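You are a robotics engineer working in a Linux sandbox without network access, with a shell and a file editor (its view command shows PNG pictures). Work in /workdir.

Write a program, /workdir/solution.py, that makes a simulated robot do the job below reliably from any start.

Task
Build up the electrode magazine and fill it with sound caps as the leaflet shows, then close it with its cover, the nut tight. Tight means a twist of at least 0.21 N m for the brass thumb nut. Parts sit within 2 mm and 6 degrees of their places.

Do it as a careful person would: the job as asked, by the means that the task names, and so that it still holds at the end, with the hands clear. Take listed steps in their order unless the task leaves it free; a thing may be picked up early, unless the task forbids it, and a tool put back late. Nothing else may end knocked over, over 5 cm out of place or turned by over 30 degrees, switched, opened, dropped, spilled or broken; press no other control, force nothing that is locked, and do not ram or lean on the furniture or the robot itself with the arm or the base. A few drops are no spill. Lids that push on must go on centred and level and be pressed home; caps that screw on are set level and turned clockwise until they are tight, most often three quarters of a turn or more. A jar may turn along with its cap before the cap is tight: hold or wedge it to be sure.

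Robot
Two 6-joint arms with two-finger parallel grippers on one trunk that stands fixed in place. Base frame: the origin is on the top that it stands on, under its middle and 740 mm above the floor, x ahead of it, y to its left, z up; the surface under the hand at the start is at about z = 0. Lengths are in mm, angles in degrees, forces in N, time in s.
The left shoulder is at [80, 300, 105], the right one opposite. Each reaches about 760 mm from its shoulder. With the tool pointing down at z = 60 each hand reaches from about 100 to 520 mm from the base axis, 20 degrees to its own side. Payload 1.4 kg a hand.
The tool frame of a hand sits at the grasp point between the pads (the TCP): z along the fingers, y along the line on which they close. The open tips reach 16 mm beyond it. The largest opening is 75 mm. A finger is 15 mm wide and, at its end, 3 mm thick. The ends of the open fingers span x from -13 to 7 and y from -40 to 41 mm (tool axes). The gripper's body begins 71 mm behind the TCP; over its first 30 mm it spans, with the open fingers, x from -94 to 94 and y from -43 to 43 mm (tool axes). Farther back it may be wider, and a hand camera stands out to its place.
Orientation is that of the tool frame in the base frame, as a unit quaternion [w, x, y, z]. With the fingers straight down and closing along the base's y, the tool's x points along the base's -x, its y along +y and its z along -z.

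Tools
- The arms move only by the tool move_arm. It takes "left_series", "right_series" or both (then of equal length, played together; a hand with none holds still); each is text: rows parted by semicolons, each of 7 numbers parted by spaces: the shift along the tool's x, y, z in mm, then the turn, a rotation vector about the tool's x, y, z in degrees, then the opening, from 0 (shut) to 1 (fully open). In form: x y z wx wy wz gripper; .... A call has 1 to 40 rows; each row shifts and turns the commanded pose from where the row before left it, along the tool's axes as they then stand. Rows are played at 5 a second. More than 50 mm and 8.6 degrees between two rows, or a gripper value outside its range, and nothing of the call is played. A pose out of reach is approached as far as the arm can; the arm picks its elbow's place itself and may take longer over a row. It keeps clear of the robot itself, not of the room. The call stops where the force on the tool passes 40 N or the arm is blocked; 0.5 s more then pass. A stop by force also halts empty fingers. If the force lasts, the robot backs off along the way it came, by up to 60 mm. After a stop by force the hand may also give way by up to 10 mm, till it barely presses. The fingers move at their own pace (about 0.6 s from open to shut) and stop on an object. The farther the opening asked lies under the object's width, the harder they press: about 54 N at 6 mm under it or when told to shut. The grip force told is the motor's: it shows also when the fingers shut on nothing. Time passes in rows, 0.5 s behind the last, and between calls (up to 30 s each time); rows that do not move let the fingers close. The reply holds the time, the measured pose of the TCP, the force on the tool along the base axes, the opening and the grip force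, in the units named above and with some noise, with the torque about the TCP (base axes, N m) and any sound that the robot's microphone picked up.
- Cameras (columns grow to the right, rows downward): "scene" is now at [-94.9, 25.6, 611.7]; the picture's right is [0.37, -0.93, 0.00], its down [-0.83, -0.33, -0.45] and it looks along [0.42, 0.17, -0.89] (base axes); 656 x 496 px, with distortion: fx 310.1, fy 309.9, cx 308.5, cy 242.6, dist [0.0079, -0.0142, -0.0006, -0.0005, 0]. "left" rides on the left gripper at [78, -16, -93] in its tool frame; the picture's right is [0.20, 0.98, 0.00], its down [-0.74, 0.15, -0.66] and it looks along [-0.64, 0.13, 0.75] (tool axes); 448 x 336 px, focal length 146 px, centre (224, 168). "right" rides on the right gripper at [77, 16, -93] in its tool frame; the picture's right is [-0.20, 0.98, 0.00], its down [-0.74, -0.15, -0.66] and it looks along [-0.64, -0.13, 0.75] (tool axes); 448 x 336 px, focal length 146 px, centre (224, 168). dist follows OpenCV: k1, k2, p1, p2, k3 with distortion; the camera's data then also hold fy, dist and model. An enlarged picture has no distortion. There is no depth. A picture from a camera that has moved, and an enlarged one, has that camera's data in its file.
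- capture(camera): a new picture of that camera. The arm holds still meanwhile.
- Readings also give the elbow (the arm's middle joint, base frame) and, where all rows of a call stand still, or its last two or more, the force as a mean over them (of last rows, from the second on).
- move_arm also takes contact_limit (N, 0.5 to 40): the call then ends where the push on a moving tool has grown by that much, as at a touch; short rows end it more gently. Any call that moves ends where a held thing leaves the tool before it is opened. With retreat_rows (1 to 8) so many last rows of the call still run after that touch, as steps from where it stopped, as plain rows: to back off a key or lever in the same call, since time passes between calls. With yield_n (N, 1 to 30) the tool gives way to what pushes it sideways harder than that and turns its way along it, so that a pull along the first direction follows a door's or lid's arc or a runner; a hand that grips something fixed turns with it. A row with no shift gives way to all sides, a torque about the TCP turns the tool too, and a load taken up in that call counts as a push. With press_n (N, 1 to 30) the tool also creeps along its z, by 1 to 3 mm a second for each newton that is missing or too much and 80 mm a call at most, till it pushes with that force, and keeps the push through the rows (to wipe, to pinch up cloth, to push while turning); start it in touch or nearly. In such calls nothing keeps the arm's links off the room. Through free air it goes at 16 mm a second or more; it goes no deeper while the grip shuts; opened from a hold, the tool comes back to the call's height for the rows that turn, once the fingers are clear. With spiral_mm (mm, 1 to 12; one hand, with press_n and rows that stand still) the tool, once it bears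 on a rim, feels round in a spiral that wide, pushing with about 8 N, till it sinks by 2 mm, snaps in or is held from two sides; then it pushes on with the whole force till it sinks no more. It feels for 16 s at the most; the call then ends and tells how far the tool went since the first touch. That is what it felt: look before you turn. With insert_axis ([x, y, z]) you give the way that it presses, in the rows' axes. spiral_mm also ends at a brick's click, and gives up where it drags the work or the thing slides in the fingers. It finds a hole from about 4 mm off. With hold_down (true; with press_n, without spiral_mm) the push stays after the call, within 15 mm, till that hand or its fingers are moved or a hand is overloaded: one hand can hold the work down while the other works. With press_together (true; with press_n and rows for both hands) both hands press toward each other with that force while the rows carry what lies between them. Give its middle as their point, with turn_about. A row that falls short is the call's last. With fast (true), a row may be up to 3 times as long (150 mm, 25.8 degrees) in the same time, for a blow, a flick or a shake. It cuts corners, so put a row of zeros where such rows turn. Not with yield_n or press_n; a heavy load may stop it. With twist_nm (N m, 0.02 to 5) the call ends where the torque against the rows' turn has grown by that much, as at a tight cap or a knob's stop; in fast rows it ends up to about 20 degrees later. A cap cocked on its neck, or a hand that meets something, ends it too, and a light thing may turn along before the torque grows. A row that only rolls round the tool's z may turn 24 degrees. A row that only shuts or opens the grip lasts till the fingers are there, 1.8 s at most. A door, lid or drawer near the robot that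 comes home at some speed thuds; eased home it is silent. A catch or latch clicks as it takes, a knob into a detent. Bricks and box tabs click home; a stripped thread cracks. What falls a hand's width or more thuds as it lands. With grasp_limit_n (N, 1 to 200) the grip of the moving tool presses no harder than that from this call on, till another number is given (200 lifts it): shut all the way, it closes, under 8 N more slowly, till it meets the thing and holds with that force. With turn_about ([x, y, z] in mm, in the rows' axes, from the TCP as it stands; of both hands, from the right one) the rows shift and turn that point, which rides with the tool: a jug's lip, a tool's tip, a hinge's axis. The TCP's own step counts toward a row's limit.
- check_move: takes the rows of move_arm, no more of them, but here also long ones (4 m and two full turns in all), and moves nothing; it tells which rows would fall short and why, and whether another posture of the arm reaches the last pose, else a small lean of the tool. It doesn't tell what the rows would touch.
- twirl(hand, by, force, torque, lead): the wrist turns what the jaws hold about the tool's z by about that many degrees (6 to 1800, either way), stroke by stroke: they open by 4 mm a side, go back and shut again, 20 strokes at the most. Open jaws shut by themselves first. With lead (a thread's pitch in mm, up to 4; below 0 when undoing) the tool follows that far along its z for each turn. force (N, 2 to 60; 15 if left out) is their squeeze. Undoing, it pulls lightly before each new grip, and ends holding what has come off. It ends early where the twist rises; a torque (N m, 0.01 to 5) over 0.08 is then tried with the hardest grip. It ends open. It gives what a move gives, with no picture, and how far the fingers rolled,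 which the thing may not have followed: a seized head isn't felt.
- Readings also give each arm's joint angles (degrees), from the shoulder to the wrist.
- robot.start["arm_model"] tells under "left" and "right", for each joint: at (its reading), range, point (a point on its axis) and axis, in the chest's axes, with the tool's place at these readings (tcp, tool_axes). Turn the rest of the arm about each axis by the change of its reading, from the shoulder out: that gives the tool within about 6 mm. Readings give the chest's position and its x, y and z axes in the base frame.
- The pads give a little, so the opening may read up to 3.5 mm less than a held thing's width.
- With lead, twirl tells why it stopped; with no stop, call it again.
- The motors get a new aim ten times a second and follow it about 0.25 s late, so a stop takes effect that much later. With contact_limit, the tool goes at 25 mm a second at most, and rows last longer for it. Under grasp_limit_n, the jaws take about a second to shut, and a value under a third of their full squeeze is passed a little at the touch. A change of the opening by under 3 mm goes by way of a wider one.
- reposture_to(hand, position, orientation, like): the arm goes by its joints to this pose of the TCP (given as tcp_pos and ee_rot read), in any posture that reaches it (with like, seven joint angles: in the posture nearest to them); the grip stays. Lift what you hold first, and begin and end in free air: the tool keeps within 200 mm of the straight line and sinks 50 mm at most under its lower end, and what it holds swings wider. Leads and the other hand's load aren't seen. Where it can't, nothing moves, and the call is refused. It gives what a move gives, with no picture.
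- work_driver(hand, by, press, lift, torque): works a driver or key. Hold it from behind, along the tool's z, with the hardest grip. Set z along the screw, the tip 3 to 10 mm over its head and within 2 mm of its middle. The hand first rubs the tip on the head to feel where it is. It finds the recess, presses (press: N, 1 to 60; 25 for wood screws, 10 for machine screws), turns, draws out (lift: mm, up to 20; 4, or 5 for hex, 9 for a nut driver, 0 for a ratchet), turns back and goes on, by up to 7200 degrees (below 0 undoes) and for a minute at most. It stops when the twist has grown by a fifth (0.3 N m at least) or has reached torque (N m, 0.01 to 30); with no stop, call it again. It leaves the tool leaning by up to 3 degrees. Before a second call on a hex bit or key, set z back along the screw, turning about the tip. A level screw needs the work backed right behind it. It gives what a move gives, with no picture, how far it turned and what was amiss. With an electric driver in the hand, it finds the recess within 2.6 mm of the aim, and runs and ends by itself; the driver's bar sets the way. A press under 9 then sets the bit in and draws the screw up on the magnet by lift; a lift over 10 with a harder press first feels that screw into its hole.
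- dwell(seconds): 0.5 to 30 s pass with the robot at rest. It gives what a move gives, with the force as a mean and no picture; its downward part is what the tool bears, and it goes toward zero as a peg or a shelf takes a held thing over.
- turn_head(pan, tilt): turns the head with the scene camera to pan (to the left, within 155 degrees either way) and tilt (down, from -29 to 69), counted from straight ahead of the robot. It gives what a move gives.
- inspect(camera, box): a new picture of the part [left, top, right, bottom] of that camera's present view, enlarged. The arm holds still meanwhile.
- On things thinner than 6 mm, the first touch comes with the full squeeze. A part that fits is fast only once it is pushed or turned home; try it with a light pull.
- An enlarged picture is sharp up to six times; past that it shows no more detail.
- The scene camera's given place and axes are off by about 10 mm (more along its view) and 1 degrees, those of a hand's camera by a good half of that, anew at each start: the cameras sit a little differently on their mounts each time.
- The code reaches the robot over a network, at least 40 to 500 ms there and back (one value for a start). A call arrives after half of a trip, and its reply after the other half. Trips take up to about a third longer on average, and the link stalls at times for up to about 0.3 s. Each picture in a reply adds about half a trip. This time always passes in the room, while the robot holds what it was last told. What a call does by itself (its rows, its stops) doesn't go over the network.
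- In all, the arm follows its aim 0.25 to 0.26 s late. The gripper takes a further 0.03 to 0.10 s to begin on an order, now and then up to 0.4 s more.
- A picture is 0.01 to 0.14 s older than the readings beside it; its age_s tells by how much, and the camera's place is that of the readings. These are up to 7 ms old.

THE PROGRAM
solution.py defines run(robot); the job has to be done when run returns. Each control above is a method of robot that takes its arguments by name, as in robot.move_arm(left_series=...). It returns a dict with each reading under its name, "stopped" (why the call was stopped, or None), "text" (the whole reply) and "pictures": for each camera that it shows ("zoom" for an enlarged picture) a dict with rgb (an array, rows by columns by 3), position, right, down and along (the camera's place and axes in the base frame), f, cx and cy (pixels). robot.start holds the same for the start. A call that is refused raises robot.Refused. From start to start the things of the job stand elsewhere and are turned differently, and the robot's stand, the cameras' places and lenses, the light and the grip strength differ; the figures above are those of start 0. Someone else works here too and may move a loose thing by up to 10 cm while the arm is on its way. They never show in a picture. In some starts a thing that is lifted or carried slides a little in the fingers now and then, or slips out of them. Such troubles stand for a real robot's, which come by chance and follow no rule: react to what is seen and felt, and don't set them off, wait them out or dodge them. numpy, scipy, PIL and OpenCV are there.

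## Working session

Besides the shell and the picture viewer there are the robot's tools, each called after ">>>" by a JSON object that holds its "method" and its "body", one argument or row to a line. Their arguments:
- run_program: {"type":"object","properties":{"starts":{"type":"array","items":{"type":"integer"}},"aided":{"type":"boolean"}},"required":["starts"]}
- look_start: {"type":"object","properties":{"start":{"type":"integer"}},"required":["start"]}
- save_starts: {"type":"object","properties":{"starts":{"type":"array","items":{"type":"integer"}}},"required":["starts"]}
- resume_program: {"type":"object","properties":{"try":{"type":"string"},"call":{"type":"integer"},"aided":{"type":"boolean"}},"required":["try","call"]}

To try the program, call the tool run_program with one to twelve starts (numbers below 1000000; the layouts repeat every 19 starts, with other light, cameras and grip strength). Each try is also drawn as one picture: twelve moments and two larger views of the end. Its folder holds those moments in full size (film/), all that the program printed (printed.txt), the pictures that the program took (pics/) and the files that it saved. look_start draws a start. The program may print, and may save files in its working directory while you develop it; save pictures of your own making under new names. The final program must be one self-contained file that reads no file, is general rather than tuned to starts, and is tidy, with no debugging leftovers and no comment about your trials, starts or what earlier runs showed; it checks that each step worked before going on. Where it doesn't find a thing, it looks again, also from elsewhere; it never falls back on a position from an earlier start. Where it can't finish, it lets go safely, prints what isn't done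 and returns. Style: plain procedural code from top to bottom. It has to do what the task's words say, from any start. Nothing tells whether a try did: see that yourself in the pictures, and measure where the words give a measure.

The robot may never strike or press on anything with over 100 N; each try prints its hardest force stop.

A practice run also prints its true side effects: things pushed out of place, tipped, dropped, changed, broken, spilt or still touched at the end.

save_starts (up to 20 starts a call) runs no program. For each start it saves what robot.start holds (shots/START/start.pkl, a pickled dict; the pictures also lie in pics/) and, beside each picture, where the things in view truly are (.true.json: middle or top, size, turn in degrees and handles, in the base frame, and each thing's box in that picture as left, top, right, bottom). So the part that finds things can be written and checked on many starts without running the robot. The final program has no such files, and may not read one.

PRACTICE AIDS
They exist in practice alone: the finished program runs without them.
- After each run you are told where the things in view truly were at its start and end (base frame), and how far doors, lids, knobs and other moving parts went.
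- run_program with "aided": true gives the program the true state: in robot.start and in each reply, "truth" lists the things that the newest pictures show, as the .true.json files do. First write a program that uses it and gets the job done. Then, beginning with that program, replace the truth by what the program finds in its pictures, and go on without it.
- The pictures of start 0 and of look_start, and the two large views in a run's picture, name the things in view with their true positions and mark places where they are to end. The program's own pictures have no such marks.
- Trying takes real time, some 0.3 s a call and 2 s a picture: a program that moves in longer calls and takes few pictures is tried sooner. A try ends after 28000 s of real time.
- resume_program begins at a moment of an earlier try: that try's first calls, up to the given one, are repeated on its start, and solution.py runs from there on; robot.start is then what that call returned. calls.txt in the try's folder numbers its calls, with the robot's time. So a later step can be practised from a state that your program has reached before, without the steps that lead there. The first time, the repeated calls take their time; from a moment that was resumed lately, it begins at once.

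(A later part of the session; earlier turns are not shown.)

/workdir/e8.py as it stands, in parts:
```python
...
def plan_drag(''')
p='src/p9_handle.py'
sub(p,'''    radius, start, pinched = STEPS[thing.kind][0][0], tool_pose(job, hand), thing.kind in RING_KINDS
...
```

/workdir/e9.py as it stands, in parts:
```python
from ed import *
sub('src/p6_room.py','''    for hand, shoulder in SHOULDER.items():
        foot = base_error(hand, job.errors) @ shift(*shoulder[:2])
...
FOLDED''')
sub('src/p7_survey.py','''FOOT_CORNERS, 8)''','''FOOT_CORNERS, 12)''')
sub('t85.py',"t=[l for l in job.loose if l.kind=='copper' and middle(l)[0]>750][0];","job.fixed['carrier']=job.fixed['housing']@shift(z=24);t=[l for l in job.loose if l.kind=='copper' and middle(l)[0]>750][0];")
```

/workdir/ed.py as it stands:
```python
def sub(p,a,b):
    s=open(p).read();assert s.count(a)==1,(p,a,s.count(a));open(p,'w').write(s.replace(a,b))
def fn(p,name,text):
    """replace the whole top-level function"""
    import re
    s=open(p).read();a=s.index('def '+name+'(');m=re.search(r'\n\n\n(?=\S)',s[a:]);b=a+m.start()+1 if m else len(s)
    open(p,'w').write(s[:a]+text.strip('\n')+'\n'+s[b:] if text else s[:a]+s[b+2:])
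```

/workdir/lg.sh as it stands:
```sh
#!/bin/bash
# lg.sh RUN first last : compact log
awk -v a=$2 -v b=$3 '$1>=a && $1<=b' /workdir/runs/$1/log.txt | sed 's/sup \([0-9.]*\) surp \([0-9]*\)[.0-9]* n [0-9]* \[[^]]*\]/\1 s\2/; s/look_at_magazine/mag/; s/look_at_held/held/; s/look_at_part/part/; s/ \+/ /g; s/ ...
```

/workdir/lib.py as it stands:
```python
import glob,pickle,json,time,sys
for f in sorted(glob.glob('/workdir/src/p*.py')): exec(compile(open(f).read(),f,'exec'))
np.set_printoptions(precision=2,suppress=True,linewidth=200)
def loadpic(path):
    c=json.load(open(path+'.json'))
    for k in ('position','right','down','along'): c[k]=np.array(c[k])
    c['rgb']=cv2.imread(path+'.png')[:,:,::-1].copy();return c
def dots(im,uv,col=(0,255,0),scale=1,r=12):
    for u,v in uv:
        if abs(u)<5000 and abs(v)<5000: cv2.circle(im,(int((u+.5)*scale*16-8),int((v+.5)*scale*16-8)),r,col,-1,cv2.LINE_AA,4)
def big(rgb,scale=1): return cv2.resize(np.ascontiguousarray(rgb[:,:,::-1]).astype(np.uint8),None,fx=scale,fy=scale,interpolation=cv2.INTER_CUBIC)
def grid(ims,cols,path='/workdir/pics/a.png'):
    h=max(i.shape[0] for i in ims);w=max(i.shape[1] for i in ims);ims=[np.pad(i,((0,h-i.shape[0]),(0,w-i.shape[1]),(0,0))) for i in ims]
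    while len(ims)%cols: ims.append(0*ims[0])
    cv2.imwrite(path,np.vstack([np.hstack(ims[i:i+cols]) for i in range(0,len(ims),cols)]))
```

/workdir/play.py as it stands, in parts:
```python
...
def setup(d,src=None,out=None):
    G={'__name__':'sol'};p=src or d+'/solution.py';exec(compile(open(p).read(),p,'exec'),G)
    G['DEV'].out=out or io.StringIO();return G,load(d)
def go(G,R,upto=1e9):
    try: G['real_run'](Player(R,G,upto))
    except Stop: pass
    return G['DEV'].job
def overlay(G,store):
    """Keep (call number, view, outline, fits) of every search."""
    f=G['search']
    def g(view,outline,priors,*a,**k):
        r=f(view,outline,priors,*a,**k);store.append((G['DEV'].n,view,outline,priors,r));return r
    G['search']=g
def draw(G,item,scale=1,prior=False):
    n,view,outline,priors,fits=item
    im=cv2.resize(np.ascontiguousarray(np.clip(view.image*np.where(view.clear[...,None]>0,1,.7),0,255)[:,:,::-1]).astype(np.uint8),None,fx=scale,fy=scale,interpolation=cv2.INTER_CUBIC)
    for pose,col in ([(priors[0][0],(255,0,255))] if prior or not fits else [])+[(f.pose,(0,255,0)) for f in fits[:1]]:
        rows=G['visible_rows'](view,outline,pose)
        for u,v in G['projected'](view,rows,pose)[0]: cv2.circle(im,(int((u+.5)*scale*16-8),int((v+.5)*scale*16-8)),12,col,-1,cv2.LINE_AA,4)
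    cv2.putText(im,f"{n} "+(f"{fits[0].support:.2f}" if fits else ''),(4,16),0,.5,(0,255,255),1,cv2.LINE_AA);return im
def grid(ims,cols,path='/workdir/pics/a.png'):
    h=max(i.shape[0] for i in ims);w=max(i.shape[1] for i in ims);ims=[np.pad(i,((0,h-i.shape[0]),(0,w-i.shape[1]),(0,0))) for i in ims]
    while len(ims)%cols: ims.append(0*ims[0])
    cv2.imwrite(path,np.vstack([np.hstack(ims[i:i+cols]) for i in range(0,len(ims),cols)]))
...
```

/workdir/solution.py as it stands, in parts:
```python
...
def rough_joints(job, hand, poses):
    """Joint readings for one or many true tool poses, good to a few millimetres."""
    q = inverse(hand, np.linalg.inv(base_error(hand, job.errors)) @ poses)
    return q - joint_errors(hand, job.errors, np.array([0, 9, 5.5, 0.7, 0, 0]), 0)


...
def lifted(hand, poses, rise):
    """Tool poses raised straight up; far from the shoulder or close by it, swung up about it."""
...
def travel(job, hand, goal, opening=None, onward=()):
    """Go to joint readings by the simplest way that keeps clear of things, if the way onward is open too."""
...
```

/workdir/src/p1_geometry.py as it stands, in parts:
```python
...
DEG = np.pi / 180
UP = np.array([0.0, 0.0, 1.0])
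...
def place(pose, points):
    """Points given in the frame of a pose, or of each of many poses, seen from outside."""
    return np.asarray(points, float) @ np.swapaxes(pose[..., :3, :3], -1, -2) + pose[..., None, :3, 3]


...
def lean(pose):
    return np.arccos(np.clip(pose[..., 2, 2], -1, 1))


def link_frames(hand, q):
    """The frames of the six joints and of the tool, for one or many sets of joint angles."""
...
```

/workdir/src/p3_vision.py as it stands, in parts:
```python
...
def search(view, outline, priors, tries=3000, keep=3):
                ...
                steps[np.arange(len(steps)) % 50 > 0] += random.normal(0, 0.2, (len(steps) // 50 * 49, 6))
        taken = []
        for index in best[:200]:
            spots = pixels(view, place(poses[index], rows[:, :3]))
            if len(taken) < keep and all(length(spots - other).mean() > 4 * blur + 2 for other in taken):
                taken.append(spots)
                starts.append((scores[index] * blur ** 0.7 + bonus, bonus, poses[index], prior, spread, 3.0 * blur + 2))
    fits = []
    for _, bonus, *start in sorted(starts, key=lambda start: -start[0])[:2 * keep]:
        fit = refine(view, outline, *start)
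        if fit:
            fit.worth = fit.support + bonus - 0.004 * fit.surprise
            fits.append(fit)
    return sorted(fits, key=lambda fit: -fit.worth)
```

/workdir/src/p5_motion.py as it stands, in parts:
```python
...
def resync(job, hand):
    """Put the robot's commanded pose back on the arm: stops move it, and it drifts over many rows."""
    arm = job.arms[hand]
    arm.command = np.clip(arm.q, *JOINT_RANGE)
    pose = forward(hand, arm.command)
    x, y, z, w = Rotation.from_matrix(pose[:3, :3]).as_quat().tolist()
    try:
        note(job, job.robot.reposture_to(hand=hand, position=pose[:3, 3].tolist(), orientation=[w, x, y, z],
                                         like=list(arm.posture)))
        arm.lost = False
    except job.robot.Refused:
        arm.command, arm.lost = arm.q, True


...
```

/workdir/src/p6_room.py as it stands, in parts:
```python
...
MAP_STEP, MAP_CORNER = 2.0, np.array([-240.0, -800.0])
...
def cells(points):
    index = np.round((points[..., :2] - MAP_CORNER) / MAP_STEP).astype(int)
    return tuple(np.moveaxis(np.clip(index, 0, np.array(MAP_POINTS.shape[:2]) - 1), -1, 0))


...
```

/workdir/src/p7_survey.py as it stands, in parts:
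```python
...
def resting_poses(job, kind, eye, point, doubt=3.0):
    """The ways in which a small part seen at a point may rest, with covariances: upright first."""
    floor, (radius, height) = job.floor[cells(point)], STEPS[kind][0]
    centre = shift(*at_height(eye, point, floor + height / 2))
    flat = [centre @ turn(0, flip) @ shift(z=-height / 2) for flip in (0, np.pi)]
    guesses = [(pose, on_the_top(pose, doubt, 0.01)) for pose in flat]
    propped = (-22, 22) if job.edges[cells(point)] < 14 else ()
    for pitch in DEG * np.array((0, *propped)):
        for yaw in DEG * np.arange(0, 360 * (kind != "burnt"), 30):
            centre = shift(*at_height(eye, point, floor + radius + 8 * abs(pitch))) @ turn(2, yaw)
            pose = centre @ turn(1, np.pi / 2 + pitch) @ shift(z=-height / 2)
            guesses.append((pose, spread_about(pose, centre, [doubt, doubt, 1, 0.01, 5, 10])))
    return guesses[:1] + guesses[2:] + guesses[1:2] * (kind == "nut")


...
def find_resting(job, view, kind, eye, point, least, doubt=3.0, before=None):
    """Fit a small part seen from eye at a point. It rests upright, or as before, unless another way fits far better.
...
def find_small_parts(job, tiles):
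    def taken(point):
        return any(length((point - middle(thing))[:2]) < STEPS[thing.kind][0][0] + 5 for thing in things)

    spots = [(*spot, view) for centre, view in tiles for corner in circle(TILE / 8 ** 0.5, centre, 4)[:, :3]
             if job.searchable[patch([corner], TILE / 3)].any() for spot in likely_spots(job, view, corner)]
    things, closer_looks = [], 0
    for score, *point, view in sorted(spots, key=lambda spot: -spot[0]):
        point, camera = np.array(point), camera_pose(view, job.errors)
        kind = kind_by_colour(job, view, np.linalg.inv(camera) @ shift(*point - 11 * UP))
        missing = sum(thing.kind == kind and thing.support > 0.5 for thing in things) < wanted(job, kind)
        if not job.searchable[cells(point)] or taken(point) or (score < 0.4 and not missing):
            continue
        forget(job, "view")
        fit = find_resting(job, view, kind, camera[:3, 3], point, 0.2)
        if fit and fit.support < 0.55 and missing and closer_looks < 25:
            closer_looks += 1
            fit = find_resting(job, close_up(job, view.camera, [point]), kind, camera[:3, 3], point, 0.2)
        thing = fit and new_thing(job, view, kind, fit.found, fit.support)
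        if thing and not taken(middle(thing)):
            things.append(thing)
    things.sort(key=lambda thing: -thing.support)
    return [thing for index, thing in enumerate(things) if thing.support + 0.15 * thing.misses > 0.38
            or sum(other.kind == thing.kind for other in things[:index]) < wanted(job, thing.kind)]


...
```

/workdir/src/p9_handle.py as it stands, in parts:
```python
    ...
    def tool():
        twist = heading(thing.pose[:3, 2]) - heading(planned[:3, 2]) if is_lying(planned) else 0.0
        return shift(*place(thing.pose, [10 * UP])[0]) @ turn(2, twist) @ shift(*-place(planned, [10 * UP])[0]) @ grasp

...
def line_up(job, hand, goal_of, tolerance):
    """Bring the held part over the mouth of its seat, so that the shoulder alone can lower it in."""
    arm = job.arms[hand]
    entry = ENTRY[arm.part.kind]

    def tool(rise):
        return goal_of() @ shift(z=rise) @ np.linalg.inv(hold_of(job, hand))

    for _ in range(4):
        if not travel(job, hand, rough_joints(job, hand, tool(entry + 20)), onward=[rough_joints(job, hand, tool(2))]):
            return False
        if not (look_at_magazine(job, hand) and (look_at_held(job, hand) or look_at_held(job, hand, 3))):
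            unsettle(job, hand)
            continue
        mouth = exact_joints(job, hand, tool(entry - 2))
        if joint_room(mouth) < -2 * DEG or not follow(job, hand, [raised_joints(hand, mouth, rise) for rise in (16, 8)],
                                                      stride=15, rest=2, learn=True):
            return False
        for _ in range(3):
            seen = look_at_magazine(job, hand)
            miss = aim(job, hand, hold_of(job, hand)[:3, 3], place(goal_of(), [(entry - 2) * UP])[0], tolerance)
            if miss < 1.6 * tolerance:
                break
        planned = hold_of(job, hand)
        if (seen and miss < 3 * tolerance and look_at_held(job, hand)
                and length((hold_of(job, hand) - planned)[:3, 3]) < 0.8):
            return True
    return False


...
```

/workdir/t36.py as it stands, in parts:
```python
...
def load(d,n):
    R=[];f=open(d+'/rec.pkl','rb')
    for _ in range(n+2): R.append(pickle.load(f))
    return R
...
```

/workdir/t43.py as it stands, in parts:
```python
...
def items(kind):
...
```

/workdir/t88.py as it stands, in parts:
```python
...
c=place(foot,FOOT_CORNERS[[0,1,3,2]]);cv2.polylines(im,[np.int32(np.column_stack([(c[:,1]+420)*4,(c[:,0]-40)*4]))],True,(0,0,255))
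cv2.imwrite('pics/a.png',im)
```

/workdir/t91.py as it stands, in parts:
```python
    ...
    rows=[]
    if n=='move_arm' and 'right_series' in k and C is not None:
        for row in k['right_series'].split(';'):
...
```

```bash
cd /workdir; grep -h "survey ->" runs/038_start45/log.txt | sed 's/ \+/ /g' | head -2 | cut -c1-900; ls runs/038_start45/pics | sed -n '1,12p'; ls runs/038_start45/pics | wc -l; cat show.py | head -30; cat play.py | head -40; cat state.py
```

```text
 58 67.5 survey -> True housing [ 397.3 -150.9 -0. ] carrier [111 153 13] 1.00; cover [359 117 8] 1.00; copper [ 272 -335 11] 0.85; copper [ 543 -371 15] 0.85; copper [ 235 -141 11] 0.84; copper [ 368 -292 11] 0.83; copper [502 -81 11] 0.83; copper [ 714 -409 11] 0.83; nut [521 5 9] 0.76; red [558 -97 11] 0.70; silver [288 -58 11] 0.59; burnt [ 572 -341 15] 0.52; burnt [ 536 -239 15] 0.51; silver [ 628 -336 15] 0.50; silver [ 649 -155 11] 0.48; silver [482 582 8] L 0.40; silver [795 282 8] L 0.38
 163 198.6 survey -> True housing [ 397.3 -150.9 -0. ] carrier [ 386 -461 12] 1.00; cover [359 117 8] 1.00; copper [ 543 -371 15] 0.85; copper [ 235 -141 11] 0.84; copper [ 272 -335 11] 0.84; copper [ 369 -291 11] 0.83; copper [ 714 -408 11] 0.83; copper [503 -81 11] 0.82; nut [520 5 9] 0.75; red [557 -97 11] 0.68; silver [288 -58 11] 0.59; burnt [ 537 -239 15] 0.54; silver [ 627 -336 15] 0.53; burnt [ 572 -340 15] 0.51; silver [ 649 -154 11] 0.48; silver [481 583 8] L 0.40; silver [580 144 8] L 0.39; silver [692 63 8] L 0.39
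000_left.json
000_left.png
000_right.json
000_right.png
000_scene.json
000_scene.png
008_zoom.json
008_zoom.png
009_zoom.json
009_zoom.png
010_zoom.json
010_zoom.png
1198
# show.py scale cols RUN:call,call ... : raw pictures of these calls
from play import *
sc=float(sys.argv[1]);ims=[]
for a in sys.argv[3:]:
    run,calls=a.split(':');calls=list(map(int,calls.split(',')));f=open('/workdir/runs/'+run+'/rec.pkl','rb')
    for n in range(max(calls)+1):
        r=pickle.load(f)
        if n in calls and 'zoom' in r[2]['pictures']:
            im=cv2.resize(unpack(r[2])['pictures']['zoom']['rgb'][:,:,::-1].copy(),None,fx=sc,fy=sc,interpolation=cv2.INTER_CUBIC);cv2.putText(im,f"{run[3:]} {n}",(4,16),0,.5,(0,255,255),1,cv2.LINE_AA);ims.append(im)
grid(ims,int(sys.argv[2]))
"""play.py RUNDIR : offline replay of a recorded try with the solution.py of that try (or SRC=path). Gives load(), PLAY."""
import pickle,cv2,numpy as np,sys,os,io
def load(d):
    R=[];f=open(d+'/rec.pkl','rb')
    while True:
        try: R.append(pickle.load(f))
        except Exception: break
    return R
def unpack(r):
    r=dict(r);r['pictures']={k:dict(p,rgb=cv2.imdecode(p['rgb'],1)) for k,p in r['pictures'].items()};return r
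class Stop(BaseException): pass
class Player:
    class Refused(Exception): pass
    def __init__(s,R,G,upto=1e9): s.R=R;s.G=G;s.start=unpack(R[0][2]);s.i=0;s.upto=upto
    def __getattr__(s,name):
        def call(**k):
            s.i+=1
            if s.i>=len(s.R) or s.i>s.upto: raise Stop()
            n,kk,r=s.R[s.i]
            if n!=name: print('DIVERGED at',s.i,n,name);raise Stop()
            if isinstance(r,str): s.G['DEV'].n+=1;raise s.Refused(r)
            r=unpack(r);s.G['seen_reply'](name,k,r);return r
        return call
def setup(d,src=None,out=None):
    G={'__name__':'sol'};p=src or d+'/solution.py';exec(compile(open(p).read(),p,'exec'),G)
    G['DEV'].out=out or io.StringIO();return G,load(d)
def go(G,R,upto=1e9):
    try: G['real_run'](Player(R,G,upto))
    except Stop: pass
    return G['DEV'].job
def overlay(G,store):
    """Keep (call number, view, outline, fits) of every search."""
    f=G['search']
    def g(view,outline,priors,*a,**k):
        r=f(view,outline,priors,*a,**k);store.append((G['DEV'].n,view,outline,priors,r));return r
    G['search']=g
def draw(G,item,scale=1,prior=False):
    n,view,outline,priors,fits=item
    im=cv2.resize(np.ascontiguousarray(np.clip(view.image*np.where(view.clear[...,None]>0,1,.7),0,255)[:,:,::-1]).astype(np.uint8),None,fx=scale,fy=scale,interpolation=cv2.INTER_CUBIC)
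    for pose,col in ([(priors[0][0],(255,0,255))] if prior or not fits else [])+[(f.pose,(0,255,0)) for f in fits[:1]]:
"""state.py RUN upto : replay and pickle the job as it was at the last plan_grasp -> /tmp/RUN_upto.pkl"""
import os
os.environ['OMP_NUM_THREADS']='1';os.environ['OPENBLAS_NUM_THREADS']='1'
from play import *
cv2.setNumThreads(1)
run,upto=sys.argv[1],int(sys.argv[2]);G,R=setup('/workdir/runs/'+run);job=go(G,R,upto)
job.robot=job.wides=None;pickle.dump(job,open(f'/tmp/{run}_{upto}.pkl','wb'))
```

```bash
cd /workdir; cat > t93.py <<'EOF'
import sys,json,glob,cv2,numpy as np
run=sys.argv[1];P=np.array(eval(sys.argv[2]),float);rng=eval(sys.argv[3]);ims=[]
for f in sorted(glob.glob(f'runs/{run}/pics/*_zoom.json'),key=lambda f:int(f.split('/')[-1].split('_')[0])):
    n=int(f.split('/')[-1].split('_')[0])
    if not any(a<=n<=b for a,b in rng): continue
    j=json.load(open(f));d=P-j['position'];z=d@j['along']
    if z<50: continue
    u=j['cx']+j['f']*(d@j['right'])/z;v=j['cy']+j['f']*(d@j['down'])/z
    im=cv2.imread(f[:-5]+'.png')
    if not(0<u<im.shape[1] and 0<v<im.shape[0]): continue
    s=j['f']/z;h=int(55*s)
    c=cv2.getRectSubPix(im,(2*h,2*h),(u,v));c=cv2.resize(c,(240,240),interpolation=cv2.INTER_CUBIC)
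    cv2.putText(c,f'{n} {s:.1f}px/mm',(4,14),0,.45,(0,255,255),1);ims.append(c)
ims=ims[:15];ims+=[np.zeros((240,240,3),np.uint8)]*(-len(ims)%5)
cv2.imwrite('pics/a.png',np.vstack([np.hstack(ims[i:i+5]) for i in range(0,len(ims),5)]))
EOF
python3 t93.py 038_start45 "(457,-266,12)" "[(4,58),(618,771),(1015,1023)]"
```

```text
(no output)
```

View /workdir/pics/a.png

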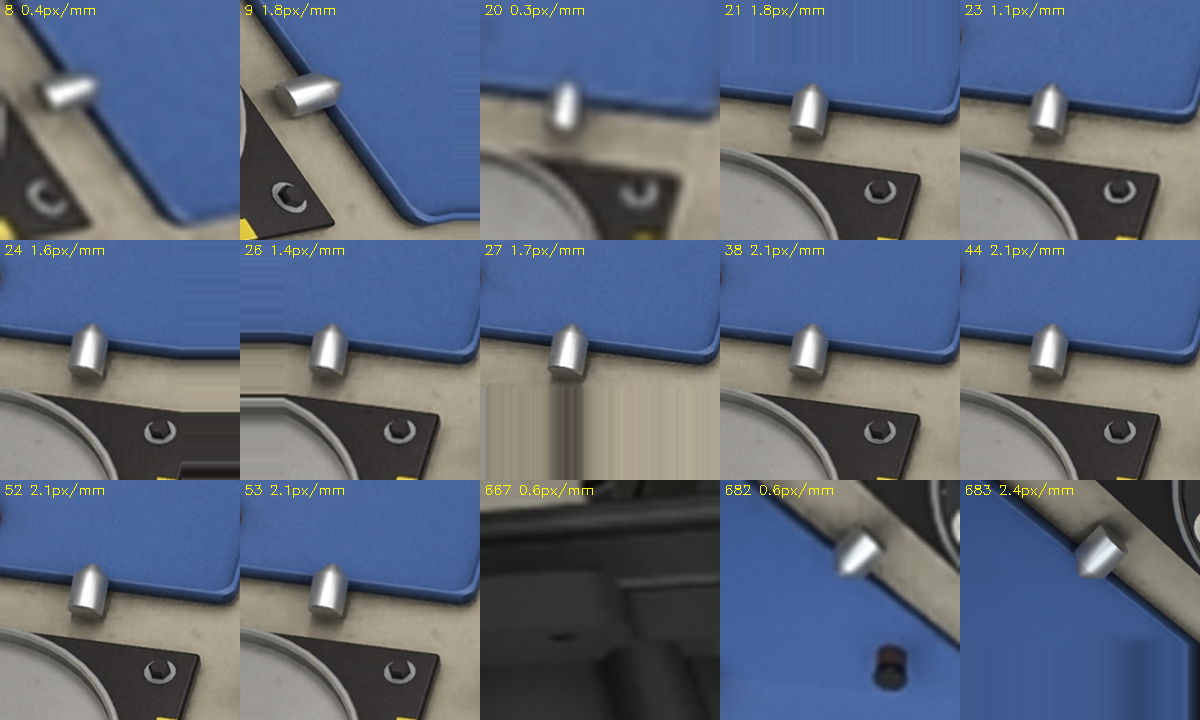

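```bash
cd /workdir; sed -n 90,190p src/p4_filter.py | sed -n '/^def find(/,/^def hide_gripper/p' | head -60; cat > t94.py <<'EOF'
import os
os.environ['OMP_NUM_THREADS']='1';os.environ['OPENBLAS_NUM_THREADS']='1'
from play import *
run,upto=sys.argv[1],int(sys.argv[2]);P=np.array(eval(sys.argv[3]))
G,R=setup('/workdir/runs/'+run);store=[];overlay(G,store);items=[]
fr=G['find_resting']
def g(job,view,kind,eye,point,least,*a,**k):
    r=fr(job,view,kind,eye,point,least,*a,**k)
    if np.linalg.norm((point-P)[:2])<20:
        n,v,o,pr,fits=store[-1];cam=G['camera_pose'](view,job.errors)
        print(n,kind,point.round(),'edges',job.edges[G['cells'](point)],'floor',job.floor[G['cells'](point)],'->',r and round(r.support,2),[(round(f.support,2),round(f.surprise),round(G['lean'](cam@f.pose)/G['DEG']),G['kind_by_colour'](job,view,f.pose)) for f in fits[:4]])
        items.append(store[-1])
    return r
G['find_resting']=g
job=go(G,R,upto)
grid([draw(G,i,2) for i in items if i[1].focal>1000][:6],3)
EOF
time python3 t94.py 038_start45 58 "(461,-257,12)"
```

```text
def find(job, view, kind, guesses, least=0.5, accept=None, outline=None, tries=3000):
    """Find a thing near one of the guesses, each a true pose and its covariance, and learn from it.

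    Returns the fit, with the thing's true pose as found, or None. A thing that the filter keeps
    itself is looked for at its kept pose, and has no guesses.
    """
    to_camera = np.linalg.inv(camera_pose(view, job.errors))
    through_camera = camera_slopes(job, view)
    options = []
    for pose, spread, *bonus in guesses or [(job.fixed[kind], np.diag(1e-4 * POSE_UNITS ** 2))]:
        slopes = -adjoint(np.linalg.inv(to_camera @ pose)) @ through_camera
        if not guesses:
            slopes[:, SLOT[kind]] = np.eye(6)
        options.append((to_camera @ pose, slopes @ job.doubt @ slopes.T + spread, sum(bonus), slopes))
    outline = outline or (lambda eye: outline_of(kind, eye))
    for fit in search(view, outline, [option[:3] for option in options], tries):
        if fit.support >= least and fit.surprise < 40 and (accept is None or accept(fit)):
            _, spread, _, slopes = next(option for option in options if option[0] is fit.prior)
            correct(job, slopes, spread, fit)
            fit.found = camera_pose(view, job.errors) @ fit.pose
            return fit
    return None


def find_fingers(job, hand):
    """Learn how a hand's camera sits from the outline of its open fingers."""
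    outline = open_fingers_outline(job.arms[hand].opening)
    view = snap(job, hand, place(tool_pose(job, hand), outline[:, :3]), 10)
    prior = np.linalg.inv(camera_mount(job, hand))
    slopes = np.zeros((6, len(job.errors)))
    slopes[:, SLOT[hand, "mount"]] = -adjoint(np.linalg.inv(prior))
    spread = slopes @ job.doubt @ slopes.T + np.diag((POSE_UNITS * [0.2, 0.2, 0.2, 0.4, 0.4, 0.4]) ** 2)
    fits = search(view, lambda eye: outline, [(prior, spread, 0)])
    if not fits or fits[0].support < 0.6:
        return False
    correct(job, slopes, spread, fits[0])
    return True


def snap(job, camera, points, margin=6, most=6.0):
    """An enlarged picture that just holds these true points."""
    forget(job, "view")
    lens = job.lenses[camera]
    pose = (job.head @ nudge(job.errors[SLOT["scene"]]) if camera == "scene"
            else tool_pose(job, camera) @ camera_mount(job, camera))
    spots = np.clip(pixels(lens, place(np.linalg.inv(pose), points)), 0, lens.size)
    low, high = spots.min(0) - margin, spots.max(0) + margin
    half = lens.size * np.clip(((high - low) / lens.size).max(), 1 / most, 1) / 2
    middle = np.clip((low + high) / 2, half, lens.size - half)
    box = np.round([*middle - half, *middle + half]).astype(int).tolist()
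    view = make_view(job.robot.inspect(camera=camera, box=box)["pictures"]["zoom"], camera)
    if camera != "scene":
        arm = job.arms[camera]
        q = inverse(camera, shift(*-arm.camera_bias) @ view.told @ np.linalg.inv(MOUNT[camera]))
        if np.abs(q - arm.q).max() < 3 * DEG:
            note_joints(arm, q)
        view.q, view.torques, view.play = arm.q, gravity_torques(camera, arm.q), arm.play
    return view


32 silver [ 455. -252.   11.] edges 14.0 floor 0.0 -> 0.33 [(np.float64(0.33), 6, 80, 'silver'), (np.float64(0.31), 1, 89, 'silver'), (np.float64(0.28), 2, 86, 'silver'), (np.float64(0.17), 1, 0, 'silver')]
33 silver [ 455. -252.   11.] edges 14.0 floor 0.0 -> 0.35 [(np.float64(0.35), 5, 83, 'silver'), (np.float64(0.36), 9, 83, 'silver'), (np.float64(0.33), 1, 92, 'silver'), (np.float64(0.12), 3, 0, 'silver')]
real	0m18.471s
user	0m18.045s
sys	0m0.412s
```

```bash
cd /workdir; cat > /tmp/e.py <<'EOF'
from ed import *
sub('src/p7_survey.py','job.edges[cells(point)] < 14','job.edges[cells(point)] < 22')
sub('src/p6_room.py','np.round((points[..., :2] - MAP_CORNER) / MAP_STEP).astype(int)','np.round((np.nan_to_num(points[..., :2]) - MAP_CORNER) / MAP_STEP).astype(int)')
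sub('src/p9_handle.py','''        if not travel(job, hand, rough_joints(job, hand, tool(entry + 20)), onward=[rough_joints(job, hand, tool(2))]):
''','''        above = rough_joints(job, hand, lifted(hand, tool(entry), 20))
        if not travel(job, hand, above, onward=[rough_joints(job, hand, tool(2))]):
''')
EOF
python3 /tmp/e.py; sed 's/job.edges\[cells(point)\] < 14/job.edges[cells(point)] < 22/' runs/038_start45/solution.py > /tmp/s45.py; sed "s#setup('/workdir/runs/'+run)#setup('/workdir/runs/'+run,'/tmp/s45.py')#" t94.py > t95.py; python3 t95.py 038_start45 58 "(461,-257,12)"; ./lg.sh 038_start35 445 462 200 | grep -v "mag ->" | head -24;  ./lg.sh 038_start35 612 632 200 | grep -v "mag ->\|aim" | head -24
```

```text
32 silver [ 455. -252.   11.] edges 14.0 floor 0.0 -> 0.31 [(np.float64(0.31), 1, 89, 'silver'), (np.float64(0.28), 1, 115, 'silver'), (np.float64(0.28), 1, 69, 'silver'), (np.float64(0.28), 2, 86, 'silver')]
33 silver [ 455. -252.   11.] edges 14.0 floor 0.0 -> 0.37 [(np.float64(0.37), 2, 112, 'silver'), (np.float64(0.35), 5, 83, 'silver'), (np.float64(0.27), 2, 71, 'silver'), (np.float64(0.2), 2, 90, 'silver')]
DIVERGED at 37 turn_head inspect
 445 517.7 is_seen_seated -> 0.68 s5 silver true [338, -139, 36] tilt 0
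 445 517.7 seat_part -> True
 445 517.7 plan_grasp -> silver [ 718.7 -183.3 11. ] lean 0.00 right tilt 46.00 q [ 6.8 64.2 38.3 29.5 -17.7 -16.2]
 445 517.7 approach right
 449 523.3 part -> 0.33 s10 silver [ 707.4 -197.5 10.9] lean 0.00 true [719, -181, 12] tilt 0
 449 523.3 approach -> moved
 449 523.3 plan_grasp -> silver [ 707.4 -197.5 10.9] lean 0.00 right tilt 42.00 q [ 7.6 61.5 41.8 31.1 -8.9 -8.2]
 449 523.3 approach right
 453 526.7 part -> none silver [ 707.4 -197.5 10.9] lean 0.00 true [719, -181, 12] tilt 0
 455 528.7 part -> 0.70 s6 silver [ 722.7 -184.4 10.8] lean 0.00 true [719, -181, 12] tilt 0
 455 528.7 approach -> moved
 455 528.7 plan_grasp -> silver [ 722.7 -184.4 10.8] lean 0.00 right tilt 46.00 q [ 6.8 66.1 34.1 31.2 -17.8 -16.3]
 455 528.7 approach right
 459 532.1 part -> 0.66 s1 silver [ 725.8 -185.4 11. ] lean 0.00 true [719, -181, 12] tilt 0
 460 534.5 move_tool -> True [30 16] miss [ 0.8 -0.5 -10.9]
 461 534.5 part -> 0.46 s8 silver [ 729.1 -185. 11. ] lean 0.00 true [719, -181, 12] tilt 0
 462 536.2 move_tool -> True [6] miss [-5. 0.8 -5.5]
 613 714.7 part -> 0.59 s0 cover [240.1 123.8 8.1] lean 0.00 true [238, 126, 8] tilt 0
 614 716.6 move_tool -> True [30 16] miss [0.6 0.2 4.7]
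 615 716.6 part -> 0.55 s1 cover [238.7 123.9 8. ] lean 0.00 true [238, 126, 8] tilt 0
 616 718.5 move_tool -> True [6] miss [ 0.6 -0.2 3.2]
 617 718.5 part -> 0.57 s1 cover [237.6 124.5 8. ] lean 0.00 true [238, 126, 8] tilt 0
 624 728.2 lower -> 1.24
 625 728.2 part -> 0.55 s0 cover [238.4 124. 8. ] lean 0.10 true [238, 126, 8] tilt 0
 625 728.2 approach -> there
 625 728.2 grip right
 627 731.8 move_tool -> True [12 25 45] miss [1.3 0.8 2.8]
 627 731.8 grip -> False
 628 732.6 STOPPED move_arm stopped in row 1 (right hand): the held thing left the tool; the commanded pose is now the measured one [0.5, -0.9, -0.2] [0.3, -0.1, 0.6]
 631 742.9 survey
```

```bash
cd /workdir; cat > t96.py <<'EOF'
import os,copy
os.environ['OMP_NUM_THREADS']='1';os.environ['OPENBLAS_NUM_THREADS']='1'
from play import *
run,upto=sys.argv[1],int(sys.argv[2]);P=np.array(eval(sys.argv[3]))
G,R=setup('/workdir/runs/'+run);cases=[]
fr=G['find_resting']
def g(job,view,kind,eye,point,least,*a,**k):
    if np.linalg.norm((point-P)[:2])<20:
        j=copy.copy(job);j.robot=j.wides=None;j.errors=job.errors.copy();j.doubt=job.doubt.copy()
        cases.append((G['DEV'].n,j,view,kind,eye,point));pickle.dump(cases,open('/tmp/cases.pkl','wb'))
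    return fr(job,view,kind,eye,point,least,*a,**k)
G['find_resting']=g
job=go(G,R,upto)
print([(c[0],c[3],c[5].round()) for c in cases])
EOF
time python3 t96.py 038_start45 1024 "(461,-257,12)"
```

```text
[(32, 'silver', array([ 455., -252.,   11.])), (33, 'silver', array([ 455., -252.,   11.])), (134, 'silver', array([ 455., -252.,   11.])), (135, 'silver', array([ 455., -252.,   11.])), (637, 'silver', array([ 452., -253.,   11.])), (638, 'silver', array([ 452., -253.,   11.])), (639, 'silver', array([ 468., -248.,   11.])), (640, 'silver', array([ 468., -248.,   11.])), (743, 'silver', array([ 455., -251.,   11.])), (744, 'silver', array([ 455., -251.,   11.])), (872, 'silver', array([ 455., -251.,   11.])), (874, 'silver', array([ 455., -251.,   11.])), (908, 'silver', array([ 456., -251.,   11.])), (1013, 'silver', array([ 454., -250.,   11.])), (1015, 'silver', array([ 454., -250.,   11.])), (1019, 'silver', array([ 459., -254.,   11.]))]
real	2m33.373s
user	2m31.337s
sys	0m1.920s
```

```bash
cd /workdir; cat > t97.py <<'EOF'
import os,copy,time
os.environ['OMP_NUM_THREADS']='1';os.environ['OPENBLAS_NUM_THREADS']='1'
exec(open('/workdir/lib.py').read())
cases=pickle.load(open('/tmp/cases.pkl','rb'))
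for n,j,view,kind,eye,point in cases:
    if n not in (33,135,638,640,744,874,908,1015,1019): continue
    s=f'{n} {view.camera:5s}'
    for doubt in (3,4.5,6):
        job=copy.copy(j);job.errors=j.errors.copy();job.doubt=j.doubt.copy();t=time.time()
        f=find_resting(job,view,kind,eye,point,0.2,doubt)
        s+=' | '+(f'{f.support:.2f} lean {lean(f.found)/DEG:4.0f} at {place(f.found,[11*UP])[0].round()} {time.time()-t:.1f}s' if f else 'none')
    print(s)
EOF
python3 t97.py
```

```text
33 scene | 0.37 lean  111 at [ 457. -252.   11.] 0.3s | 0.49 lean   68 at [ 461. -256.   11.] 0.3s | 0.49 lean   68 at [ 462. -256.   11.] 0.4s
135 scene | 0.38 lean  114 at [ 457. -252.   11.] 0.3s | 0.47 lean   68 at [ 461. -256.   11.] 0.3s | 0.47 lean   68 at [ 462. -256.   11.] 0.4s
638 right | 0.31 lean  112 at [ 453. -256.   11.] 0.3s | 0.56 lean   69 at [ 460. -257.   12.] 0.3s | 0.56 lean   68 at [ 460. -257.   11.] 0.4s
640 right | 0.55 lean   68 at [ 462. -256.   11.] 0.3s | 0.55 lean   69 at [ 462. -256.   11.] 0.3s | 0.55 lean   68 at [ 461. -257.   11.] 0.4s
744 scene | 0.42 lean  112 at [ 456. -251.   11.] 0.3s | 0.50 lean   69 at [ 461. -255.   11.] 0.3s | 0.50 lean   69 at [ 461. -255.   11.] 0.4s
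874 scene | 0.41 lean  111 at [ 456. -251.   11.] 0.3s | 0.51 lean   69 at [ 461. -255.   11.] 0.3s | 0.51 lean   69 at [ 462. -255.   11.] 0.4s
908 right | 0.21 lean    0 at [ 462. -256.   11.] 0.2s | 0.62 lean   67 at [ 463. -257.   12.] 0.3s | 0.20 lean    0 at [ 463. -257.   11.] 0.4s
1015 scene | 0.51 lean   69 at [ 459. -254.   11.] 0.3s | 0.51 lean   69 at [ 461. -254.   11.] 0.3s | 0.51 lean   69 at [ 462. -255.   11.] 0.4s
1019 right | 0.35 lean   67 at [ 464. -255.   11.] 0.3s | 0.36 lean   69 at [ 465. -255.   10.] 0.3s | 0.37 lean   70 at [ 464. -255.   12.] 0.4s
```

```bash
cd /workdir; cat > /tmp/e.py <<'EOF'
from ed import *
sub('src/p7_survey.py','''kind, camera[:3, 3], point, 0.2)
        thing =''','''kind, camera[:3, 3], point, 0.2, 4.5)
        thing =''')
sub('src/p3_vision.py','[:2 * keep]:','[:2 * keep + len(priors) // 6]:')
EOF
python3 /tmp/e.py; python3 t97.py; ./lg.sh 038_start71 355 380 200 | grep -v "aim" | head -30; ./lg.sh 038_start31 464 476 250 | head -8; grep -n "^ *47[3-6] " runs/038_start31/calls.txt | cut -c1-300
```

```text
33 scene | 0.37 lean  111 at [ 457. -252.   11.] 0.3s | 0.49 lean   68 at [ 461. -256.   11.] 0.4s | 0.49 lean   68 at [ 462. -256.   11.] 0.4s
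135 scene | 0.38 lean  114 at [ 457. -252.   11.] 0.3s | 0.47 lean   68 at [ 461. -256.   11.] 0.4s | 0.47 lean   68 at [ 462. -256.   11.] 0.4s
638 right | 0.35 lean   82 at [ 459. -255.    9.] 0.3s | 0.56 lean   69 at [ 460. -257.   12.] 0.4s | 0.56 lean   68 at [ 460. -257.   11.] 0.4s
640 right | 0.55 lean   68 at [ 462. -256.   11.] 0.3s | 0.55 lean   69 at [ 462. -256.   11.] 0.4s | 0.55 lean   68 at [ 461. -257.   11.] 0.4s
744 scene | 0.42 lean  112 at [ 456. -251.   11.] 0.3s | 0.50 lean   69 at [ 461. -255.   11.] 0.4s | 0.50 lean   69 at [ 461. -255.   11.] 0.4s
874 scene | 0.51 lean   69 at [ 459. -254.   11.] 0.3s | 0.51 lean   69 at [ 461. -255.   11.] 0.4s | 0.51 lean   69 at [ 462. -255.   11.] 0.4s
908 right | 0.21 lean    0 at [ 462. -256.   11.] 0.3s | 0.62 lean   67 at [ 463. -257.   12.] 0.4s | 0.20 lean    0 at [ 463. -257.   11.] 0.4s
1015 scene | 0.51 lean   69 at [ 459. -254.   11.] 0.3s | 0.51 lean   69 at [ 461. -254.   11.] 0.4s | 0.51 lean   69 at [ 462. -255.   11.] 0.4s
1019 right | 0.35 lean   67 at [ 464. -255.   11.] 0.3s | 0.36 lean   69 at [ 465. -255.   10.] 0.4s | 0.37 lean   70 at [ 464. -255.   12.] 0.4s
 355 420.2 mag -> 0.71 s4 rel [-38. -44.5 41.9] lean 1.24 open 14.40 true [395, 106, 52] tilt 0
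 358 423.2 held -> 0.56 s0 rel [-38.5 -43.8 41.3] lean 1.71 open 14.40 true [394, 106, 51] tilt 0
 358 423.2 line_up -> True
 361 428.1 lower -> 7.06
 362 428.1 mag -> 0.70 s2 rel [-38. -42.5 31.1] lean 0.77 open 14.40 true [394, 105, 42] tilt 1
 363 430.0 move_tool -> True [ 5. 11. 17.] miss [0.5 0.3 1.6]
 363 430.0 line_up right
 366 431.8 mag -> 0.75 s1 rel [-38.7 -42.7 54. ] lean 0.11 open 14.40 true [394, 105, 64] tilt 2
 367 431.8 held -> 0.75 s0 rel [-38.7 -42.6 54. ] lean 0.27 open 14.40 true [394, 105, 64] tilt 2
 369 434.2 mag -> 0.69 s2 rel [-37.5 -43.3 29.9] lean 0.26 open 14.40 true [394, 106, 40] tilt 1
 370 434.2 held -> 0.44 s0 rel [-37.5 -43.5 30. ] lean 0.64 open 14.40 true [394, 106, 40] tilt 1
 370 434.2 line_up -> True
 373 439.1 lower -> 4.17
 374 439.1 mag -> 0.69 s2 rel [-37.4 -43.1 29. ] lean 0.54 open 14.40 true [394, 106, 39] tilt 2
 374 439.1 put_in -> True
 374 439.1 let_go right
 376 442.4 move_tool -> True [12 25 45] miss [ 1.2 -0.8 -3.7]
 376 442.4 let_go -> True
 377 442.4 is_seen_seated -> 0.52 s6 copper true [393, 106, 35] tilt 0
 377 442.4 seat_part -> True
 377 442.4 plan_grasp -> copper [ 14.2 -146.9 11. ] lean 0.00 right tilt 24.00 q [ 95.6 -22.8 144.5 57.9 -23.4 -86.2]
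 377 442.4 approach right
 464 657.6 part -> 0.61 s3 silver [-15.8 -84.1 11. ] lean 0.00 true [-19, -78, 12] tilt 0
 465 660.4 move_tool -> True [30 16] miss [-1.1 -0.1 -0.8]
 466 660.4 part -> 0.71 s1 silver [-15.1 -83.8 11.1] lean 0.00 true [-19, -78, 12] tilt 0
 467 662.6 move_tool -> True [6] miss [-1.6 1.8 0.2]
 468 662.6 part -> 0.70 s0 silver [-15. -83.7 11.1] lean 0.00 true [-19, -78, 12] tilt 0
 468 662.6 aim -> 0.51
 469 665.0 lower -> 0.75
 470 665.0 part -> 0.75 s0 silver [-14.7 -83.7 11.1] lean 0.00 true [-19, -78, 12] tilt 0
473:473 669.6 s inspect
474:474 670.1 s check_move
475:475 674.9 s move_arm
476:476 676.0 s reposture_to
```

```bash
cd /workdir; python3 t91.py 038_start31 471 479 | cut -c1-260; python3 - <<'EOF'
from play import *
R=load('runs/038_start31')
print(R[474][2]['text'][:500]);print(R[475][2]['text'][:1200]);print(R[475][1]['right_series'].replace(';','\n')[:1500])
R=load('runs/038_start20')
print(R[580][2]['text'][:900])
EOF
```

```text
471 move 2 CMD r 227.0 z  13.7 t 20.8 q [133.5  -9.  142.   47.3  20.8 -94. ] | GOT r 227.6 z  15.4 t 21.0 q [133.7  -9.7 142.2  47.1  21.  -93.9] open 14.4 
472 move 7 CMD r 227.0 z  66.9 t 20.0 q [133.  -15.6 133.6  60.7  19.9 -94.8] | GOT r 225.9 z  59.7 t 20.9 q [133.6 -14.2 134.7  59.6  20.9 -94. ] open 14.4 
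475 move 40 CMD r 502.7 z 127.3 t 21.8 q [ 36.3  49.   37.3  86.8 -20.7  95.3] | GOT r 192.5 z 169.8 t  8.6 q [114.6 -14.3 102.2  83.5  -0.5  -0.3] open 14.4 
476 repo 0 CMD r 192.5 z 169.8 t  8.6 q [114.6 -14.3 102.2  83.5  -0.5  -0.3] | GOT r 192.5 z 169.8 t  8.7 q [114.5 -14.3 102.2  83.5  -0.5  -0.4] open 14.4 
478 move 26 CMD r 375.0 z  59.9 t 22.2 q [ 66.6  22.2  96.1  63.1 -22.2  90.1] | GOT r 366.3 z  58.1 t 21.2 q [ 67.1  21.5  97.1  63.8 -21.1  89.4] open 14.4 
every row is in reach
time_s: 674.9
left_tcp_pos: [-231.1, 554.8, 152.4]
left_ee_rot: [-0.032, 0.932, -0.344, -0.106]
left_contact_force: [0.6, 0.0, 0.5]
left_torque: [0.0, 0.03, 0.04]
left_opening: 23.8
left_gripper_force: 0.0
left_joint angles: [-138.5, 24.6, 0.0, 67.3, 75.3, 91.0, 0.9]
left_elbow: [-36.9, 385.9, 344.9]
right_tcp_pos: [-20.3, -127.7, 185.6]
right_ee_rot: [-0.037, 0.841, -0.536, -0.065]
right_contact_force: [1.1, 0.4, 0.2]
right_torque: [0.0, -0.03, -0.01]
right_opening: 14.4
right_gripper_force: 50.2
right_joint angles: [114.6, -14.3, 0.0, 102.2, 83.5, 89.5, -0.3]
right_elbow: [79.0, -341.1, 361.0]
right joints allow a turn about the tool's z of: [130.0, -130.0]
the right forearm leant on something, up to 20 N
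chest position: [0.2, -0.0, 105.0]
chest axes: [[1.0, 0.0, 0.0], [0.0, 1.0, 0.0], [0.0, 0.0, 1.0]]
head pan, tilt: [-35.0, 54.9]
stops so far: 1
stopped in row 20 (right hand): the arm was blocked; the commanded pose is now the measured one
0.2069 0.1394 3.3276 -0.0619 1.1314 0.2108 0.0000
9.1167 -1.6988 -23.2696 7.3107 0.5353 2.8252 0.0000
3.0912 -1.0231 -15.6193 4.0122 -0.8919 2.1428 0.0000
-2.6625 0.1229 -5.8699 -0.4313 -1.7879 7.5000 0.0000
-3.3658 0.5972 -6.2562 -0.5277 -1.6671 7.6588 0.0000
-4.2303 1.2985 -6.3660 -0.7493 -1.5783 7.6591 0.0000
-4.9566 2.1326 -6.4829 -0.9560 -1.4605 7.6594 0.0000
-5.5248 3.0741 -6.6049 -1.1442 -1.3162 7.6598 0.0000
-5.9196 4.0944 -6.7295 -1.3105 -1.1482 7.6602 0.0000
-6.1305 5.1629 -6.8541 -1.4521 -0.9598 7.6606 0.0000
-6.1528 6.2477 -6.9759 -1.5666 -0.7546 7.6610 0.0000
-5.9868 7.3166 -7.0921 -1.6522 -0.5367 7.6614 0.0000
-5.6386 8.3379 -7.1996 -1.7074 -0.3099 7.6618 0.0000
-5.1193 9.2815 -7.2955 -1.7317 -0.0785 7.6622 0.0000
-4.4452 10.1198 -7.3768 -1.7248 0.1532 7.6626 0.0000
0.2717 -18.0443 -2.0858 0.5818 -0.0228 7.7301 0.0000
0.9810 -26.9117 -0.7417 1.2752 -0.1671 7.7499 0.0000
0.9810 -26.9117 -0.7417 1.2752 -0.1671 7.7499 0.0000
0.9810 -26.9117 -0.7417 1.2752 -0.1671 7.7499 0.0000
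0.9810 -26.9117 -0.7417 1.2752 -0.1671 7.7499 0.0000
0.9810 -26.9117 -0.7417 1.2752 -0.1671 7.7499 0.0000
0.9810 -26.9117 -0.7417 1.2752 -0.1671 7.7499 0.0000
0.9810 -26.9117 -0.7417 1.2752 -0.1671 7.7499 0.0000
0.9810 -26.9117 -0.7417 1.2752 -0.1671 7.7499 0.0000
0.9810 -26.9117 -0.7417 1.2752 -0.1671 7.7499 0.0000
0.9810 -26.9117 -0.7417 1.2752 -0.1671 7.7499 0.0000
0.9810 -26.9117 -0.7417 1.2752 -0.1671 7.7499 0.0000
-8.6254 -12.6718 0.4943 0.0415 0.3187 7.3312 0.0000
-22.4962 11.7814 -0.9
time_s: 716.5
left_tcp_pos: [-225.6, 552.4, 148.7]
left_ee_rot: [-0.026, 0.93, -0.353, -0.098]
left_contact_force: [0.2, 0.5, 0.7]
left_torque: [-0.01, 0.02, -0.01]
left_opening: 39.9
left_gripper_force: 0.1
left_joint angles: [-138.0, 24.2, 0.0, 68.8, 75.4, 91.3, 0.3]
left_elbow: [-35.0, 386.2, 346.0]
right_tcp_pos: [169.4, -256.1, 112.2]
right_ee_rot: [0.125, 0.139, 0.981, 0.05]
right_contact_force: [-1.5, -0.2, -2.8]
right_torque: [0.05, -0.05, -0.06]
right_opening: 53.5
right_gripper_force: 0.1
right_joint angles: [11.1, -42.1, 0.0, 133.7, 72.9, 89.4, 27.4]
right_elbow: [-94.0, -330.1, 301.0]
right joints allow a turn about the tool's z of: [70.0, -30.0]
chest position: [-0.0, 0.2, 104.7]
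chest axes: [[1.0, 0.0, 0.0], [0.0, 1.0, 0.0], [0.0, 0.0, 1.0]]
head pan, tilt: [34.9, 55.0]
stops so far: 1
stopped in row 31 (right hand): the arm was blocked (arm near the robot's body); the comm
```

```bash
cd /workdir; cat > t98.py <<'EOF'
from play import *
import glob,re,collections
known=collections.Counter()
for d in sorted(sum((glob.glob(f'runs/{r}_start*') for r in sys.argv[1:]),[])):
    if not os.path.exists(d+'/rec.pkl'): continue
    for i,(n,k,r) in enumerate(load(d)):
        if isinstance(r,str) or n in('check_move','inspect'): continue
        for l in r['text'].split('\n'):
            if re.match(r'(time_s|left_|right_|chest|head pan|stops so|(right|left) joints allow)',l): continue
            known[re.sub(r'[-\d.]+','#',l)[:70]]+=1
            if 'leant' in l or 'blocked' in l or 'struck' in l or 'hit' in l:
                h='right' if 'right' in l else 'left'
                print(d[5:],i,l[:90],r[h+'_tcp_pos'],r[h+'_joint angles'])
for k,v in known.most_common(25): print(v,k)
EOF
python3 t98.py 031 032 033 035 036 037 038
```

```text
031_start1 863 stopped in row 31 (right hand): the arm was blocked (arm near the robot's body); the comma [167.7, -253.7, 111.8] [12.7, -42.1, 0.0, 133.8, 73.1, 89.8, 28.4]
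031_start12 623 the right forearm leant on something, up to 6 N [421.2, 106.9, 80.5] [47.1, 50.7, 0.0, 43.6, 58.6, 83.6, -8.4]
036_start81 225 stopped in row 2 (right hand): the arm was blocked (arm near the robot's body); the comman [124.5, -373.3, 65.9] [-64.0, 1.8, 0.0, 130.0, 78.2, 82.7, 6.2]
036_start81 327 stopped in row 2 (right hand): the arm was blocked (arm near the robot's body); the comman [125.0, -372.6, 70.7] [-63.3, 1.3, 0.0, 129.3, 79.4, 82.9, 6.2]
038_start20 580 stopped in row 31 (right hand): the arm was blocked (arm near the robot's body); the comma [169.4, -256.1, 112.2] [11.1, -42.1, 0.0, 133.7, 72.9, 89.4, 27.4]
038_start31 475 the right forearm leant on something, up to 20 N [-20.3, -127.7, 185.6] [114.6, -14.3, 0.0, 102.2, 83.5, 89.5, -0.3]
038_start31 475 stopped in row 20 (right hand): the arm was blocked; the commanded pose is now the measure [-20.3, -127.7, 185.6] [114.6, -14.3, 0.0, 102.2, 83.5, 89.5, -0.3]
038_start31 478 the right forearm leant on something, up to 7 N [103.6, 62.6, 73.0] [67.1, 21.5, 0.0, 97.1, 63.8, 68.9, 89.4]
430 right hand out of reach, approached as far as the arm can: row # (row 
10 left hand out of reach, approached as far as the arm can: row # (row #
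5 stopped in row # (left hand): the held thing left the tool; the comman
5 stopped in row # (right hand): the force on the tool passed its limit 
4 stopped in row # (right hand): the arm was blocked (arm near the robot
4 stopped in row # (right hand): the held thing left the tool; the comma
3 the right forearm leant on something, up to # N
1 stopped in row # (left hand): the force on the tool passed its limit a
1 stopped in row # (right hand): the arm was blocked; the commanded pose
```

```bash
cd /workdir; ls runs/038_start31/film; python3 - <<'EOF'
exec(open('/workdir/lib.py').read())
q=DEG*np.array([114.6,-14.3,102.2,83.5,-0.5,-0.3])
for f in link_frames('right',q): print(f[:3,3].round())
EOF
python3 t91.py 038_start31 459 464 | cut -c1-260;python3 t91.py 031_start12 618 624 | cut -c1-260
```

```text
00_0s.png
01_58s.png
02_96s.png
03_158s.png
04_255s.png
05_353s.png
06_543s.png
07_711s.png
08_875s.png
09_1078s.png
10_1260s.png
11_1544s.png
[  60. -300.  105.]
[  52. -282.  105.]
[  79. -341.  361.]
[ -22. -120.  430.]
[ -27. -110.  357.]
[ -29. -106.  322.]
[ -20. -128.  186.]
460 repo 0 CMD r 478.0 z 155.1 t 23.3 q [57.3 31.7 54.8 76.2 15.8 90.5] | GOT r 478.0 z 155.7 t 23.2 q [57.2 31.7 54.6 76.3 15.7 90.5] open 74.9 
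462 move 40 CMD r 233.2 z  52.9 t 21.5 q [133.5 -13.8 136.3  55.7  21.4 -95. ] | GOT r 231.7 z  58.1 t 20.9 q [134.  -14.4 135.2  57.2  20.8 -93.5] open 37.1 
463 move 1 CMD r 233.2 z  52.9 t 21.5 q [133.5 -13.8 136.3  55.7  21.4 -95. ] | GOT r 231.7 z  58.0 t 20.9 q [134.  -14.4 135.3  57.2  20.8 -93.6] open 37.1 
619 move 2 CMD r 227.6 z   9.0 t 28.9 q [113.3 -23.7 148.5  29.   12.5  24.2] | GOT r 227.4 z   9.7 t 29.2 q [113.3 -24.1 148.7  28.9  12.6  24.2] open 14.6 
620 move 7 CMD r 227.8 z  63.6 t 29.7 q [112.8 -28.7 138.7  42.5  11.4  24.2] | GOT r 223.9 z  54.1 t 28.7 q [112.9 -28.  140.1  41.6  12.   24. ] open 14.6 
623 move 28 CMD r 554.9 z  58.4 t 28.1 q [46.5 51.4 44.2 57.1 -7.1 -9.3] | GOT r 551.4 z  66.4 t 27.9 q [47.1 50.7 43.6 58.6 -6.4 -8.4] open 14.6 
```

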